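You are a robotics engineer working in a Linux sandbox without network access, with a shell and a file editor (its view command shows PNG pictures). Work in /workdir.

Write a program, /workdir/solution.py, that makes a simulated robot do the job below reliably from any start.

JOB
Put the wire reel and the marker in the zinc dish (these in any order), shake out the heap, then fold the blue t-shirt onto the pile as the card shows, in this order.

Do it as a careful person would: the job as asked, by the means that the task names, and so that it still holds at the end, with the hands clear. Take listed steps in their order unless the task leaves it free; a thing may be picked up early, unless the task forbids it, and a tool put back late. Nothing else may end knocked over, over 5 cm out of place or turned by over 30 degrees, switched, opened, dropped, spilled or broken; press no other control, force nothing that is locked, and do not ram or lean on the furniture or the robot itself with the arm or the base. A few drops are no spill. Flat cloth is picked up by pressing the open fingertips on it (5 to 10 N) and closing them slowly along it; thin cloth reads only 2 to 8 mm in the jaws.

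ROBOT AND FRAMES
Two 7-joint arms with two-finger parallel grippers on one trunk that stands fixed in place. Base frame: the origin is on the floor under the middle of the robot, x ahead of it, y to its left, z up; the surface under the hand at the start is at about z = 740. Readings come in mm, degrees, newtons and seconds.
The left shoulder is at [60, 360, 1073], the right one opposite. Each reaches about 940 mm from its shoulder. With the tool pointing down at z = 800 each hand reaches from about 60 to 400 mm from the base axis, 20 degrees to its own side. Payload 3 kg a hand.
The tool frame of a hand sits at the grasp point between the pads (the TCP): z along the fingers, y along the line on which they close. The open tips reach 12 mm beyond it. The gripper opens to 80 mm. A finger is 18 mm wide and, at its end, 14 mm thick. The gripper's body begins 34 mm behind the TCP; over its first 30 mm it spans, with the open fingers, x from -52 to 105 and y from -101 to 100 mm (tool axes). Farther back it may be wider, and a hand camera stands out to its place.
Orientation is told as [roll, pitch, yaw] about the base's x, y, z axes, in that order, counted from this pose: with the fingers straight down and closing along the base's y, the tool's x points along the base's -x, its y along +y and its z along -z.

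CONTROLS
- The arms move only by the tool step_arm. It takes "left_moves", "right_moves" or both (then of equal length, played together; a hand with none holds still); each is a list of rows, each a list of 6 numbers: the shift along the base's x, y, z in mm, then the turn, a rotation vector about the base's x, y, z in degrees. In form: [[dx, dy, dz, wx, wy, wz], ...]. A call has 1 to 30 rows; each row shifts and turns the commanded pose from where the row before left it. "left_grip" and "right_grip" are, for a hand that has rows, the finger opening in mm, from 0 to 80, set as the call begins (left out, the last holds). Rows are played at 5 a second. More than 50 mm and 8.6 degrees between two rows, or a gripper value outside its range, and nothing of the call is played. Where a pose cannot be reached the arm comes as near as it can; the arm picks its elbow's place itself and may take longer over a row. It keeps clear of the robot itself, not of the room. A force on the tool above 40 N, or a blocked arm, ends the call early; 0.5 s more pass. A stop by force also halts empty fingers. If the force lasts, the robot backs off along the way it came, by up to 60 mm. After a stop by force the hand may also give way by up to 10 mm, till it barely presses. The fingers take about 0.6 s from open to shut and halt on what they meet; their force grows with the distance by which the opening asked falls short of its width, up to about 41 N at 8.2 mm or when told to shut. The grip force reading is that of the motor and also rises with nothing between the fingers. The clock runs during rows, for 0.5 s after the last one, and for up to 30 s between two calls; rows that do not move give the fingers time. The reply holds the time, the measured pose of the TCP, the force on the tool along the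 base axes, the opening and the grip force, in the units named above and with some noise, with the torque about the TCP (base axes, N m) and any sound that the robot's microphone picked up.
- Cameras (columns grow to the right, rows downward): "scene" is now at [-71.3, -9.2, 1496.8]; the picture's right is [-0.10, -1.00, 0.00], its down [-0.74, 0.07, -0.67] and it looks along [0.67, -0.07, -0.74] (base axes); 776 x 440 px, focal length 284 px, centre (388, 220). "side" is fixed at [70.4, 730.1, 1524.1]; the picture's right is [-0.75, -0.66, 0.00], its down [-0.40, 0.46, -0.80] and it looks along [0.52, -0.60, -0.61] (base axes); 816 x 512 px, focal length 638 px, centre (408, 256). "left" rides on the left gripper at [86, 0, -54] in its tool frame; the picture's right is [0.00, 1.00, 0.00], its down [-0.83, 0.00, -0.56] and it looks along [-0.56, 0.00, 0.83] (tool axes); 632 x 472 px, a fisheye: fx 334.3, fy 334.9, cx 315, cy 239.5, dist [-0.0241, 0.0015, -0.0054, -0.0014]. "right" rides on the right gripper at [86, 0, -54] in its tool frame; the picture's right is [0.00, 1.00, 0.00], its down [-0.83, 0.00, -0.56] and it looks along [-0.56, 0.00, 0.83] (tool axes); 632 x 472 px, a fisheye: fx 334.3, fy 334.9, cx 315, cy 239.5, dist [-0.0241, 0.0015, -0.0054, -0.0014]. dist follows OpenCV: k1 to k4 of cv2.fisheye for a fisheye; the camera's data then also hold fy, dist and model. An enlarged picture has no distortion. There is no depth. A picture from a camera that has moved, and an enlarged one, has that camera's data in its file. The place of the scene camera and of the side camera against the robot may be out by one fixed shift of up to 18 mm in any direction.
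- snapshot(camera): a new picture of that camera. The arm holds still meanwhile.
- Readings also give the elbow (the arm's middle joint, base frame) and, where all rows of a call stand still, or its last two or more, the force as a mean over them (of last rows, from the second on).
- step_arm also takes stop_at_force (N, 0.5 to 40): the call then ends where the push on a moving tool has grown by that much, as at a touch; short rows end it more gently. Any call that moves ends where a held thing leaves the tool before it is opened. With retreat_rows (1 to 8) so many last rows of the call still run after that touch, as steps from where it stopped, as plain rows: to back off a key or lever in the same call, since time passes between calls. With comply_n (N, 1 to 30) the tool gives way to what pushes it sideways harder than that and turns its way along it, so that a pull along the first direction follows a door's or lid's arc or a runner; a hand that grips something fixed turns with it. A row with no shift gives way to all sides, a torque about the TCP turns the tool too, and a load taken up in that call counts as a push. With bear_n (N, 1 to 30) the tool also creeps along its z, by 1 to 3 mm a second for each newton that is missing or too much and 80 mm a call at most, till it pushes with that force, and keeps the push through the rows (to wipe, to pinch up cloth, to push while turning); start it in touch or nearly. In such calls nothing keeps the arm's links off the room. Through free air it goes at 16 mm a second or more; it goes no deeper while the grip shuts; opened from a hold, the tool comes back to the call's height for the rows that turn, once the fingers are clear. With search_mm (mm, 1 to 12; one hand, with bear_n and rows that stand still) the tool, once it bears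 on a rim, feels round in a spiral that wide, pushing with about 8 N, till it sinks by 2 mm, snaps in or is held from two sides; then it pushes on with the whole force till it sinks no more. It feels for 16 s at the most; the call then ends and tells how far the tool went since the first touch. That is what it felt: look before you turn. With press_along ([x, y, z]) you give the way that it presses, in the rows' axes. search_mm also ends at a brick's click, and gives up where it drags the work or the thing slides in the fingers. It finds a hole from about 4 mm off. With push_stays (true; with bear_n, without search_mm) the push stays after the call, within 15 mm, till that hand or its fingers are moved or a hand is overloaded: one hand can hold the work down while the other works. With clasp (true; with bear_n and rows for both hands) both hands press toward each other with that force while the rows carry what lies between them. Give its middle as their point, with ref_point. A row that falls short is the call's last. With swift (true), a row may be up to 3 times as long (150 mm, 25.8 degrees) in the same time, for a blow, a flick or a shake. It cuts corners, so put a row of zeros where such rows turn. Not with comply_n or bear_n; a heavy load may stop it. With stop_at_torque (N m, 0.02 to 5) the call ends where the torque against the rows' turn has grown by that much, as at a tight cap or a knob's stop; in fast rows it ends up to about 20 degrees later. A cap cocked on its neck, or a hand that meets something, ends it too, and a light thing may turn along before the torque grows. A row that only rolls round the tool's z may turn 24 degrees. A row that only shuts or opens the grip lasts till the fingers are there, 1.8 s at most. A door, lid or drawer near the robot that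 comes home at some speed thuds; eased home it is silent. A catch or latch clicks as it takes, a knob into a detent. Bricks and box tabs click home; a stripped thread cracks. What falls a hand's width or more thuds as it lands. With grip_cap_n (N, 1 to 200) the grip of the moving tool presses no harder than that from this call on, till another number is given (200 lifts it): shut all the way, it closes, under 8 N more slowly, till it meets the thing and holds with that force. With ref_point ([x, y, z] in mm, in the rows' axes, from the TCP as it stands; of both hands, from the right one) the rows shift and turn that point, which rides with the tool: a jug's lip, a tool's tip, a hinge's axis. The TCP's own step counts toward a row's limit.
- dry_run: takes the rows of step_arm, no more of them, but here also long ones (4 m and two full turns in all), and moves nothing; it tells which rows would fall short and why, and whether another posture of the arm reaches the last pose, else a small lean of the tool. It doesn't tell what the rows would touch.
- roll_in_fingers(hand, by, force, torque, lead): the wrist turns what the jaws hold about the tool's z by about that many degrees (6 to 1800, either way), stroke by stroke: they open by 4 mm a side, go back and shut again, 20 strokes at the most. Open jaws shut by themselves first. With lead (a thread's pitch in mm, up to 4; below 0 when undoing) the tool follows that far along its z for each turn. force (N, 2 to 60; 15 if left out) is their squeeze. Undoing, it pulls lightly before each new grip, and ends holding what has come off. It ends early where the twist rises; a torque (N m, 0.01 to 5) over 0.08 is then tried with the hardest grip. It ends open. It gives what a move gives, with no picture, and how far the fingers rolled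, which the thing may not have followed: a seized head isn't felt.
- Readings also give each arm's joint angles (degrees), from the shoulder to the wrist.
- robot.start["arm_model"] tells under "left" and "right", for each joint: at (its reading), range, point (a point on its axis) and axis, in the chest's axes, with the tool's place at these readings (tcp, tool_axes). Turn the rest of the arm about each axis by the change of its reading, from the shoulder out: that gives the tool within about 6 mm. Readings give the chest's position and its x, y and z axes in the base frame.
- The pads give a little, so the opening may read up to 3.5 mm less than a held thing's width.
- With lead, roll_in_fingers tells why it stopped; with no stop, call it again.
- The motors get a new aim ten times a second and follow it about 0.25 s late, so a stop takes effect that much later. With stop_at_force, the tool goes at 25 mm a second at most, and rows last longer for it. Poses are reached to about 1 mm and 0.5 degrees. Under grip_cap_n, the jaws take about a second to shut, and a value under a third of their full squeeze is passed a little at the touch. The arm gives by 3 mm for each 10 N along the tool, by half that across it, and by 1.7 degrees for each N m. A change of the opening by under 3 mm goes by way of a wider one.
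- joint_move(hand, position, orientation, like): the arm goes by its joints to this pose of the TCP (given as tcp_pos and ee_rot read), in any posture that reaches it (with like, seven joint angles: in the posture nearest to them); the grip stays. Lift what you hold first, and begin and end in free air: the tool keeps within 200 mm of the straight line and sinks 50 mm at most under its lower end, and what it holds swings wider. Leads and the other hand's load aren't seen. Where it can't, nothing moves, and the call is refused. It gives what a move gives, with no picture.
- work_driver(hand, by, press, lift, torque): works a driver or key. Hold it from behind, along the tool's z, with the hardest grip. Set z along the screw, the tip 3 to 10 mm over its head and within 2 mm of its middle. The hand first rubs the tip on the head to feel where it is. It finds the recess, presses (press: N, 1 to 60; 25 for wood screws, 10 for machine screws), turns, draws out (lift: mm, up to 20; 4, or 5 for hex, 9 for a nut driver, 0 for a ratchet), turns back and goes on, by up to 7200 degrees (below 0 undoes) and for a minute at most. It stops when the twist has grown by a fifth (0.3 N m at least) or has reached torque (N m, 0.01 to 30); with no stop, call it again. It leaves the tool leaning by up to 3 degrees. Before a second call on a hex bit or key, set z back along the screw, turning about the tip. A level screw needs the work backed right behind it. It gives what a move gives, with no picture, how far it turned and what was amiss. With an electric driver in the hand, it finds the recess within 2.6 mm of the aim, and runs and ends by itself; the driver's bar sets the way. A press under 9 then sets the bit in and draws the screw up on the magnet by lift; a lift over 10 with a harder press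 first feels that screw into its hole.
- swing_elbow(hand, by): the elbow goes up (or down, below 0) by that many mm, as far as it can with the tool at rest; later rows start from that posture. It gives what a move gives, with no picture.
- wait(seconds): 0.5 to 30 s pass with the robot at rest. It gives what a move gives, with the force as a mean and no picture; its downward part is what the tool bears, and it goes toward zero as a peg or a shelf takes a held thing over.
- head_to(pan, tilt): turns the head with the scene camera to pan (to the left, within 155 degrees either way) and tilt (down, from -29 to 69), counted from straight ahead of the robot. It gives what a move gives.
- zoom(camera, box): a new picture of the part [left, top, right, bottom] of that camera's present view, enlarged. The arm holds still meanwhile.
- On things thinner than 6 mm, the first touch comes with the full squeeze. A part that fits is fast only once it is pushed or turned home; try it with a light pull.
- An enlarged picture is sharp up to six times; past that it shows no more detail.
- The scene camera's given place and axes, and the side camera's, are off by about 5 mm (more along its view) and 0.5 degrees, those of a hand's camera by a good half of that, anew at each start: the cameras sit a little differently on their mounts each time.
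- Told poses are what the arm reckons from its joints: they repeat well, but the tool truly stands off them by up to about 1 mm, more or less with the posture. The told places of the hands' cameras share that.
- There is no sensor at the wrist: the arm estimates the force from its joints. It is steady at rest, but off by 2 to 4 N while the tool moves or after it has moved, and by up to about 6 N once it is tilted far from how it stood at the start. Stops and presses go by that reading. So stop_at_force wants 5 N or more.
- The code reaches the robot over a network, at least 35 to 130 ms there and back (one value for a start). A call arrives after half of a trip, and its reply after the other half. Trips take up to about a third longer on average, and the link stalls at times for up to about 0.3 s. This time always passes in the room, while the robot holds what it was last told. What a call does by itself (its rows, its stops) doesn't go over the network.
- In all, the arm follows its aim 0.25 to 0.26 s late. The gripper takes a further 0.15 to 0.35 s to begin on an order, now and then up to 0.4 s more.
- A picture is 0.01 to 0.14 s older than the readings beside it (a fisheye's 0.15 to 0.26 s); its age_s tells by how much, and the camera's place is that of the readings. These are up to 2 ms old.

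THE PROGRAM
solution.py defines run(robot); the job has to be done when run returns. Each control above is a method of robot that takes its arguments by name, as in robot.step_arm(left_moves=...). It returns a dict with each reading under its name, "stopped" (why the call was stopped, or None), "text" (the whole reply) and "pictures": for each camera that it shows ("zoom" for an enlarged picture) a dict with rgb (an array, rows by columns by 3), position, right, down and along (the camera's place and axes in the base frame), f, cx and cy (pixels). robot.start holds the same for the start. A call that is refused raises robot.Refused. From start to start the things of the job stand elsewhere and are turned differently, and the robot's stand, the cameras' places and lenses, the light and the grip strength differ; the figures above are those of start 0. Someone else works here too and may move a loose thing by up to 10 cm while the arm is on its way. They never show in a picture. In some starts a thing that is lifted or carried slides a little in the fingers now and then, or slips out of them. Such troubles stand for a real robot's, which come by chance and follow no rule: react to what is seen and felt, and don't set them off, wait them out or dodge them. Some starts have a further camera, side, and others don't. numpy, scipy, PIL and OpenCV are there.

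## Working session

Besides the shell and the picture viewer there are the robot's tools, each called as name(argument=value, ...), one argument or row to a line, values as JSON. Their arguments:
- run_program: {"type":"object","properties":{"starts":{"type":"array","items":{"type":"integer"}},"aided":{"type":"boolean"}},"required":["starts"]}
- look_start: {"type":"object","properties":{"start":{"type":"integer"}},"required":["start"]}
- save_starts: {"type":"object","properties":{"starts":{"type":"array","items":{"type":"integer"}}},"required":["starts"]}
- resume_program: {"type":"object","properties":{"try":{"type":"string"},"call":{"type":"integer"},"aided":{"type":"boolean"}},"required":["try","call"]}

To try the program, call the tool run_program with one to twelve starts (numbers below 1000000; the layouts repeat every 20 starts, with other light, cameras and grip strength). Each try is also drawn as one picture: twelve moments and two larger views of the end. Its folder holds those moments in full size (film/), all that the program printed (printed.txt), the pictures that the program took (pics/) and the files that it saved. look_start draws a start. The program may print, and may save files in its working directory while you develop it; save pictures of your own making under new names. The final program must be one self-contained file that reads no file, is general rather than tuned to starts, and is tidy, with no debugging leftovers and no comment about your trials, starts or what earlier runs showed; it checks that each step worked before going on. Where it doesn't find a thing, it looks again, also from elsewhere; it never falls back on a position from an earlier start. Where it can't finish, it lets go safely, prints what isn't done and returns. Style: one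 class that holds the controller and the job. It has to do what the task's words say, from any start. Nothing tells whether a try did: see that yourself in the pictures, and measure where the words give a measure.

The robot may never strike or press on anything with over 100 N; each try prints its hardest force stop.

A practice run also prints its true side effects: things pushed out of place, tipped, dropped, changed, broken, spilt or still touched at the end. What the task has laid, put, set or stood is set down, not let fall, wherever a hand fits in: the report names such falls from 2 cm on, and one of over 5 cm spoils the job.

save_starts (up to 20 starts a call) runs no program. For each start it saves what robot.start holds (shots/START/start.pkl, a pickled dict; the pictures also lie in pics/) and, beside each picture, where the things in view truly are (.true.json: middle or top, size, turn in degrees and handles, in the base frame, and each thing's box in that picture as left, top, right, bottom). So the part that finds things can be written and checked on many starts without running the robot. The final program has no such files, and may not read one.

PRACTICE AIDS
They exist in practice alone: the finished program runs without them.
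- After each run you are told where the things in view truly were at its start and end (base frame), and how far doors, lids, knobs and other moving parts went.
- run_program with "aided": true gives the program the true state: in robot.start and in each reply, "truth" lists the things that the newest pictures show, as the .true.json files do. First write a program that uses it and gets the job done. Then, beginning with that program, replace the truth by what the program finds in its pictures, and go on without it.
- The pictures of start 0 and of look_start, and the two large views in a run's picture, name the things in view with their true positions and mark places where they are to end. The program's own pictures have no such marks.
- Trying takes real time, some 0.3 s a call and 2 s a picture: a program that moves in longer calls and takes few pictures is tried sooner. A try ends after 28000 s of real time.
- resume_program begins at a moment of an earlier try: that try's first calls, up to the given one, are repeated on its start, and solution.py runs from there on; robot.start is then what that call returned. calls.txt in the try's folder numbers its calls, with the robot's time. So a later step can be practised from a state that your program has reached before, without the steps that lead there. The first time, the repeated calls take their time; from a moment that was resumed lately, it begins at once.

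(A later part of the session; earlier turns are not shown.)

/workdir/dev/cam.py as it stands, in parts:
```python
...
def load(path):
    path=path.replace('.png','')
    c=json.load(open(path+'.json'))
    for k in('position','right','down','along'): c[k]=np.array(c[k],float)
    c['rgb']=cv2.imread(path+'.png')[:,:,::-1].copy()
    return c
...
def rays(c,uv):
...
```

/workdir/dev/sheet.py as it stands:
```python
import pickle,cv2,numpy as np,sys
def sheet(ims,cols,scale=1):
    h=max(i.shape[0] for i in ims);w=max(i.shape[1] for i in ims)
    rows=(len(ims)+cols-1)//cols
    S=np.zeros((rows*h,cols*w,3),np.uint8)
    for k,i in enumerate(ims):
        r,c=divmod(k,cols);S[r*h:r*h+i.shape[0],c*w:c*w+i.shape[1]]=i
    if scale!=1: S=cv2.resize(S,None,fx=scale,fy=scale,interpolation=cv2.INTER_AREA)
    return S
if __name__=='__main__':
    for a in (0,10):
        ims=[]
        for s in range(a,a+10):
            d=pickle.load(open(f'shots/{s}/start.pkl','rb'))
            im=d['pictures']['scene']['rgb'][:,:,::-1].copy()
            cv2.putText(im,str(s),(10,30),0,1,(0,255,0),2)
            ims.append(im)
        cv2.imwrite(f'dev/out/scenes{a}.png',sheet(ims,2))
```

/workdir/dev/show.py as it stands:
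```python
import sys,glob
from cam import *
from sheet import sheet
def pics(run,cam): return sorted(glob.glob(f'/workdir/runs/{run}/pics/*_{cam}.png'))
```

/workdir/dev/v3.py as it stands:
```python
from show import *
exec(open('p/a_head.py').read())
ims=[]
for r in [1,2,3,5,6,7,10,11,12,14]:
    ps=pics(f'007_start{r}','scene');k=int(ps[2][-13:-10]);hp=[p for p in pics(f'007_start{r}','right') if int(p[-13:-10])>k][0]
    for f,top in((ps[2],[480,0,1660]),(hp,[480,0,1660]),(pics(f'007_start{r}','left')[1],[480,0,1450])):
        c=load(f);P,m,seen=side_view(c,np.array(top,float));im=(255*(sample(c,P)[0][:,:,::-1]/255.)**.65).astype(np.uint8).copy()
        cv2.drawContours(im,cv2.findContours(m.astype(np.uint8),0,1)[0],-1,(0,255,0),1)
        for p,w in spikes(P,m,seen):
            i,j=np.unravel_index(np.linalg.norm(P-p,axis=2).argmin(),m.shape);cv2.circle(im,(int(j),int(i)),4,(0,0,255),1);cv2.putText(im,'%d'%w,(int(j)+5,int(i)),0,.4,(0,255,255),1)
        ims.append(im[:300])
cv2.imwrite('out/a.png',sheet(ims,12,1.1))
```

View /workdir/dev/out/a.png

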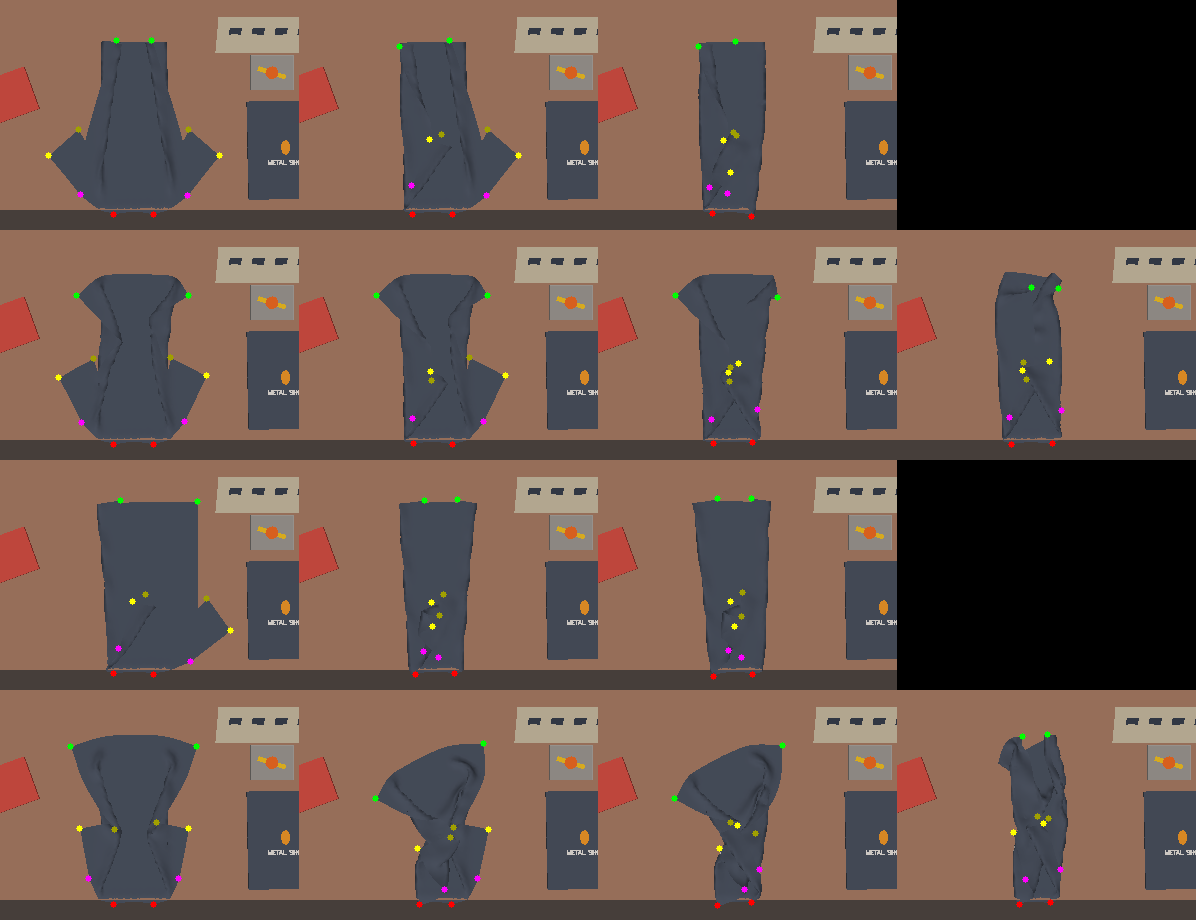

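```bash
cd /workdir; sed -n '/^def inward/,/^def run/p' runs/007_start1/solution.py | cut -c1-240; grep -h "^b \|^variant" runs/007_start*/log.txt | paste - - ; sed -n '1,60p' runs/007_start3/log.txt | sed 's/ q\[[^]]*\]//g' | cut -c1-150 | grep -v "^ " | sed -n '16,60p'
```

```text
def inward(h,phi=0,back=0):
    s=S[h];c,n=np.cos(np.radians(phi)),np.sin(np.radians(phi))
    return ori(0,back)@frame([0,-s*c,-n],[0,s*n,-c])
def tidy(x):
    m=x.truth('marker');r=x.truth('wire reel');d=A(*x.truth('odds dish')['top'])
    p=A(*r['centre'])
    x.fast('over reel',left=([420,450,1150],inward('left',30)),right=(p+[0,0,260],ori()))
    x.go('down',right=(p+[0,0,4],None))
    x.grip('right',0)
    x.go('carry',right=[(p+[0,0,260],None),(d+[25,0,260],ori(0,-10)),(d+[25,0,21],None)])
    x.grip('right',62)
    p=A(*m['centre'])
    x.go('over marker',right=[(d+[25,0,150],None),(p+[0,0,150],ori(m['yaw'])),(p+[0,0,6],None)])
    x.grip('right',0)
    x.go('carry',right=[(p+[0,0,150],None),(d+[-32,0,150],ori(90)),(d+[-32,0,17],None)])
    x.grip('right',30)
    x.go('up',right=[(d+[-32,0,200],None)])
def corners(x,fake):
    x.snap('scene')
    if DRY: return np.array(fake,float)
    return np.array(x.shirt()['own_corners'],float)
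def airgrab(x,G,c):
    s=S[G]
    x.snap(G)
    g=c+[0,0,25]
    g[2]=max(g[2],865)
    x.fast('approach',**{G:[(g+[0,s*150,0],inward(G)),(g+[0,-s*5,0],None)]},grip=80,step=100)
    x.snap(G)
    x.grip(G,0)
    x.snap(G)
def swap(x,G,top):
    H=OT[G];s=S[G];L=np.linalg.norm(x.pos(G)-x.pos(H))
    x.fast('level',**{G:([480,s*.35*L,1400],inward(G)),H:([480,-s*.35*L,1300],inward(H))},step=110)
    x.fast('let go',**{H:[(None,None),(None,None),([480,-s*400,1300],None),([480,-s*330,1000],None)],G:[(None,None),(None,None),([480,s*.3*L,1500],None),([480,0,top],None)]},grip={H:80},step=110,hold=3)
def stretch(x,L,z):
    x.fast('spread',left=([480,L/2-30,z],inward('left',20)),right=([480,-L/2+30,z],inward('right',20)),step=110)
    x.go('taut',left=([480,L/2+10,z],None),right=([480,-L/2-10,z],None),step=10,stop_at_force=6)
    x.snap('scene');x.snap('side');x.shirt()
    return (x.pos('left')[1]-x.pos('right')[1])/2-5
def lay(x,w,hang,away):
    def at(px,z,phi,back): return {h:([px,S[h]*w,z],inward(h,phi,back)) for h in S}
    if away: pts=[at(280,760+hang,30,0),at(290,700+hang,40,0),at(560,740+hang*.45,70,-10),at(760,810,90,-20),at(830,775,90,-25)]
    else: pts=[at(760,770+hang,20,-30),at(780,700+hang,30,-30),at(560,740+hang*.5,70,0),at(380,820,90,15),at(290,785,90,25)]
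    x.fast('to start',**{h:pts[0][h] for h in S},step=110)
    x.go('lay',**{h:[p[h] for p in pts[1:]] for h in S},step=60,turn=20,swift=True)
    x.fast('let go',**{h:[(None,None),(None,None),(x.pos(h)+[0,0,90],None),([420,S[h]*400,1150],ori())] for h in S},grip=50,step=110)
    x.head(0,50);x.snap('scene');x.snap('left');x.snap('right');x.snap('side');x.shirt()
def pinch(x,pts,yaws,w=50):
    R={h:ori(yaws[h],np.interp(pts[h][0],[280,400,720,850],[25,0,0,-25])) for h in pts}
    x.fast('over',**{h:[([*pts[h][:2],860],R[h]),([*pts[h][:2],768],None)] for h in pts},grip=w,step=110)
    x.call('bear',**{h+'_moves':[[0]*6]*5 for h in pts},bear_n=7)
    x.call('shut',**{h+'_moves':[[0]*6] for h in pts},**{h+'_grip':0 for h in pts},bear_n=7)
    for h in pts: x.snap(h)
def run(robot):
variant ('AC', True)	b 3 a 1
variant ('BA', False)	b 2 a 0
variant ('BC', True)	b 3 a 1
variant ('BC', False)	b 2 a 0
variant ('AC', False)	b 3 a 0
variant ('BA', True)	b 3 a 1
variant pile	variant ('AC', False)
b 2 a 0	variant ('AC', True)
b 2 a 0	variant ('BD', True)
b 2 a 0	variant ('BD', False)
b 2 a 0	variant ('BA', True)
b 3 a 1	
[37.5 +1.5|365] approach(4) l:[468,11,1032] r[169,-90,101] F[-3,2,1] w80.0 g0
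[39.1 +1.6|403] grip 0(1) l:[468,10,1032] r[112,-90,158] F[-5,1,0] w2.3 g35
[40.5 +1.4|482] level(4) l:[480,146,1400] r[-11,-90,-79] F[-4,0,-1] w2.3 g35 r:[480,-146,1301] r[157,-90,-67] F[3,2,0] w5.6 g23
[44.1 +3.6|621] let go(11) l:[480,0,1660] r[-102,-90,13] F[-5,0,-2] w2.3 g36 r:[480,-330,999] r[136,-90,-46] F[1,0,-1] w80.0 g0
b 2 a 0
[46.1 +2.0|671] approach(3) r:[456,-142,970] r[77,-90,12] F[0,0,-1] w80.0 g0
[48.6 +2.5|725] grip 0(1) r:[455,-141,970] r[87,-90,3] F[1,0,0] w0.0 g27
[51.0 +2.4|794] level(5) l:[480,247,1299] r[154,-90,117] F[-5,1,-2] w2.3 g34 r:[481,-247,1400] r[-43,-90,133] F[0,1,0] w0.0 g28
[55.4 +4.4|909] let go(10) l:[480,330,1001] r[69,-90,-159] F[-5,0,0] w80.0 g0 r:[480,0,1660] r[-26,-90,116] F[2,-2,1] w0.0 g27
[56.9 +1.5|951] approach(4) l:[454,282,865] r[-56,-90,-34] F[-5,2,0] w80.0 g0
[58.5 +1.6|980] grip 0(1) l:[453,282,865] r[-30,-90,-60] F[-4,1,0] w0.0 g28
[61.2 +2.7|1028] spread(6) l:[479,393,1500] r[0,-70,-90] F[-3,0,0] w0.0 g27 r:[480,-391,1500] r[0,-70,90] F[1,-1,-2] w0.0 g28
[64.1 +2.9|1032] taut(5) l:[480,430,1500] r[0,-70,-90] F[-3,2,1] w0.0 g28 r:[480,-432,1500] r[0,-70,90] F[0,0,0] w0.0 g27
[65.1 +1.0|1036] to start(2) l:[283,426,1479] r[0,-60,-90] F[-1,2,0] w0.0 g28 r:[283,-426,1478] r[0,-60,89] F[4,2,-1] w0.0 g27
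[69.3 +4.2|1051] lay(17) l:[826,426,776] r[24,0,-90] F[-1,0,0] w0.0 g27 r:[826,-426,777] r[-24,0,90] F[0,3,0] w0.0 g27
[73.2 +3.9|1063] let go(8) l:[421,400,1150] r[0,0,0] F[1,-1,0] w49.7 g0 r:[421,-400,1150] r[0,0,0] F[-1,1,2] w50.4 g0
[74.5 +1.3|1064] head 0 50
```

```bash
cd /workdir/dev; python3 v3.py
```

```text
(no output)
```

View /workdir/dev/out/a.png

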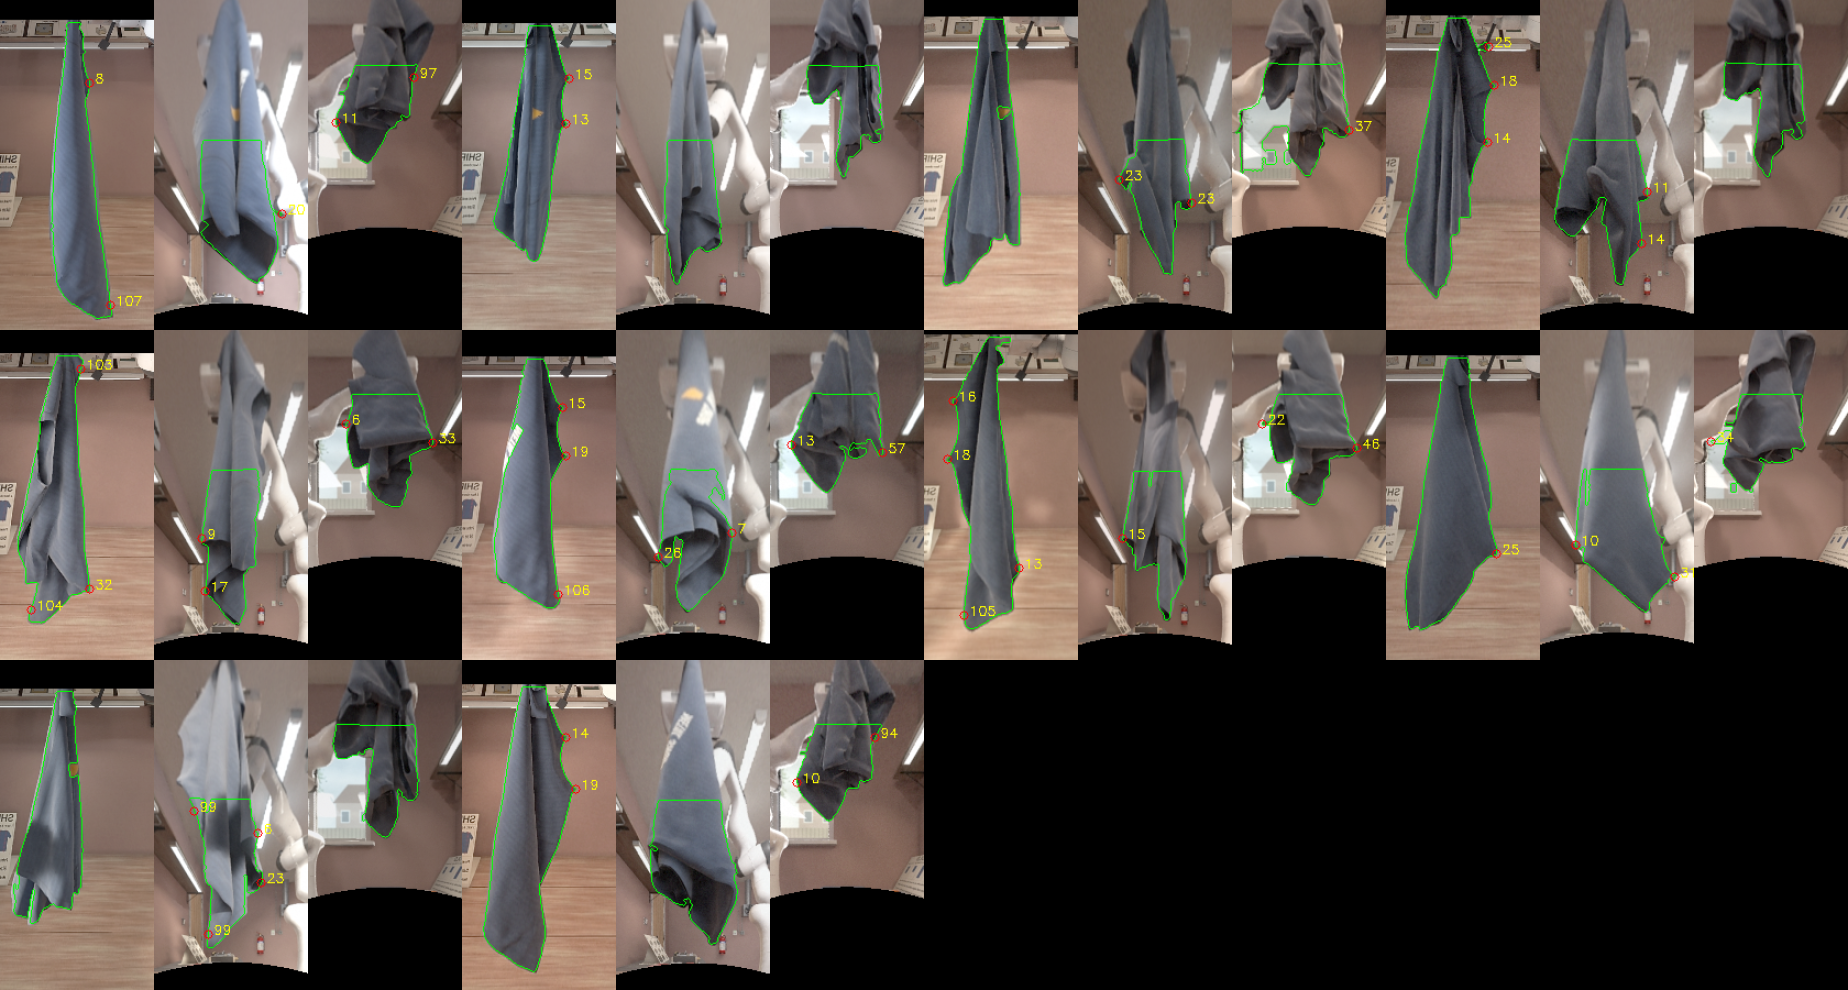

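```bash
cd /workdir/dev; cat > v6.py <<'E'
from show import *
a=load(pics('007_start1','scene')[2]);b=load(pics('007_start1','side')[1]);c=load(pics('007_start1','right')[1])
print(a['position'],b['position'],c['position'],c['along'],pics('007_start1','right')[1])
cv2.imwrite('out/a.png',sheet([(255*(x['rgb'][:,:,::-1]/255.)**.7).astype(np.uint8) for x in(a,b)],2))
E
python3 v6.py
```

```text
[-5.2400e+01  2.0000e-01  1.5385e+03] [ 821.9  895.7 1525.9] [ 479.8 -383.8  912.8] [0.0072 0.8255 0.5644] /workdir/runs/007_start1/pics/031_right.png
```

View /workdir/dev/out/a.png

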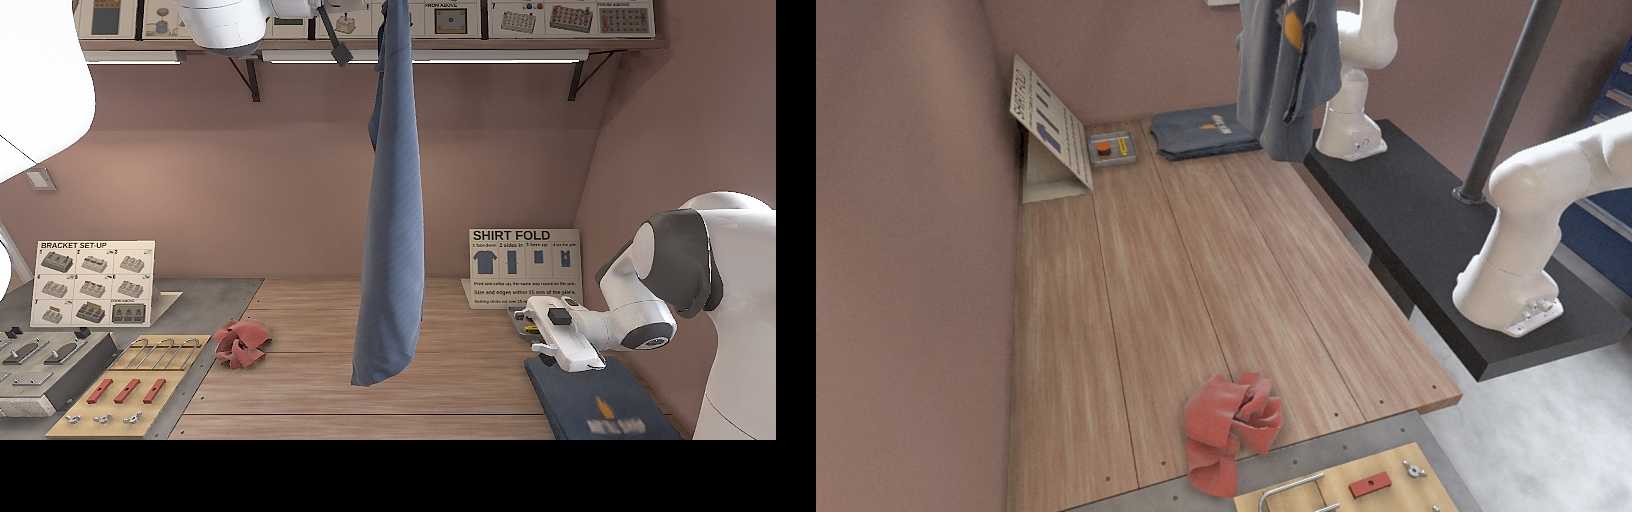

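```bash
cd /workdir/dev; python3 - <<'E'
from show import *
a=load(pics('007_start1','scene')[2]);print(a['f'],a['along'])
for n,uv in(('lamp',(450,63)),('front',(450,47)),('bracketL',(256,101)),('bracketR',(573,100)),('strut',(612,53)),('shelf end',(668,45)),('walltable',(400,279))):
    r=rays(a,uv);print(n,[(a['position']+r*(x-a['position'][0])/r[0]).round().tolist() for x in(800,930,1060)])
E
```

```text
306.9 [ 0.906   0.001  -0.4233]
lamp [[800.0, -152.0, 1569.0], [930.0, -175.0, 1574.0], [1060.0, -199.0, 1578.0]]
front [[800.0, -149.0, 1604.0], [930.0, -172.0, 1614.0], [1060.0, -195.0, 1623.0]]
bracketL [[800.0, 344.0, 1481.0], [930.0, 396.0, 1472.0], [1060.0, 449.0, 1464.0]]
bracketR [[800.0, -478.0, 1484.0], [930.0, -551.0, 1475.0], [1060.0, -624.0, 1467.0]]
strut [[800.0, -546.0, 1591.0], [930.0, -629.0, 1599.0], [1060.0, -713.0, 1607.0]]
shelf end [[800.0, -676.0, 1608.0], [930.0, -779.0, 1618.0], [1060.0, -882.0, 1629.0]]
walltable [[800.0, -39.0, 921.0], [930.0, -45.0, 827.0], [1060.0, -51.0, 733.0]]
```

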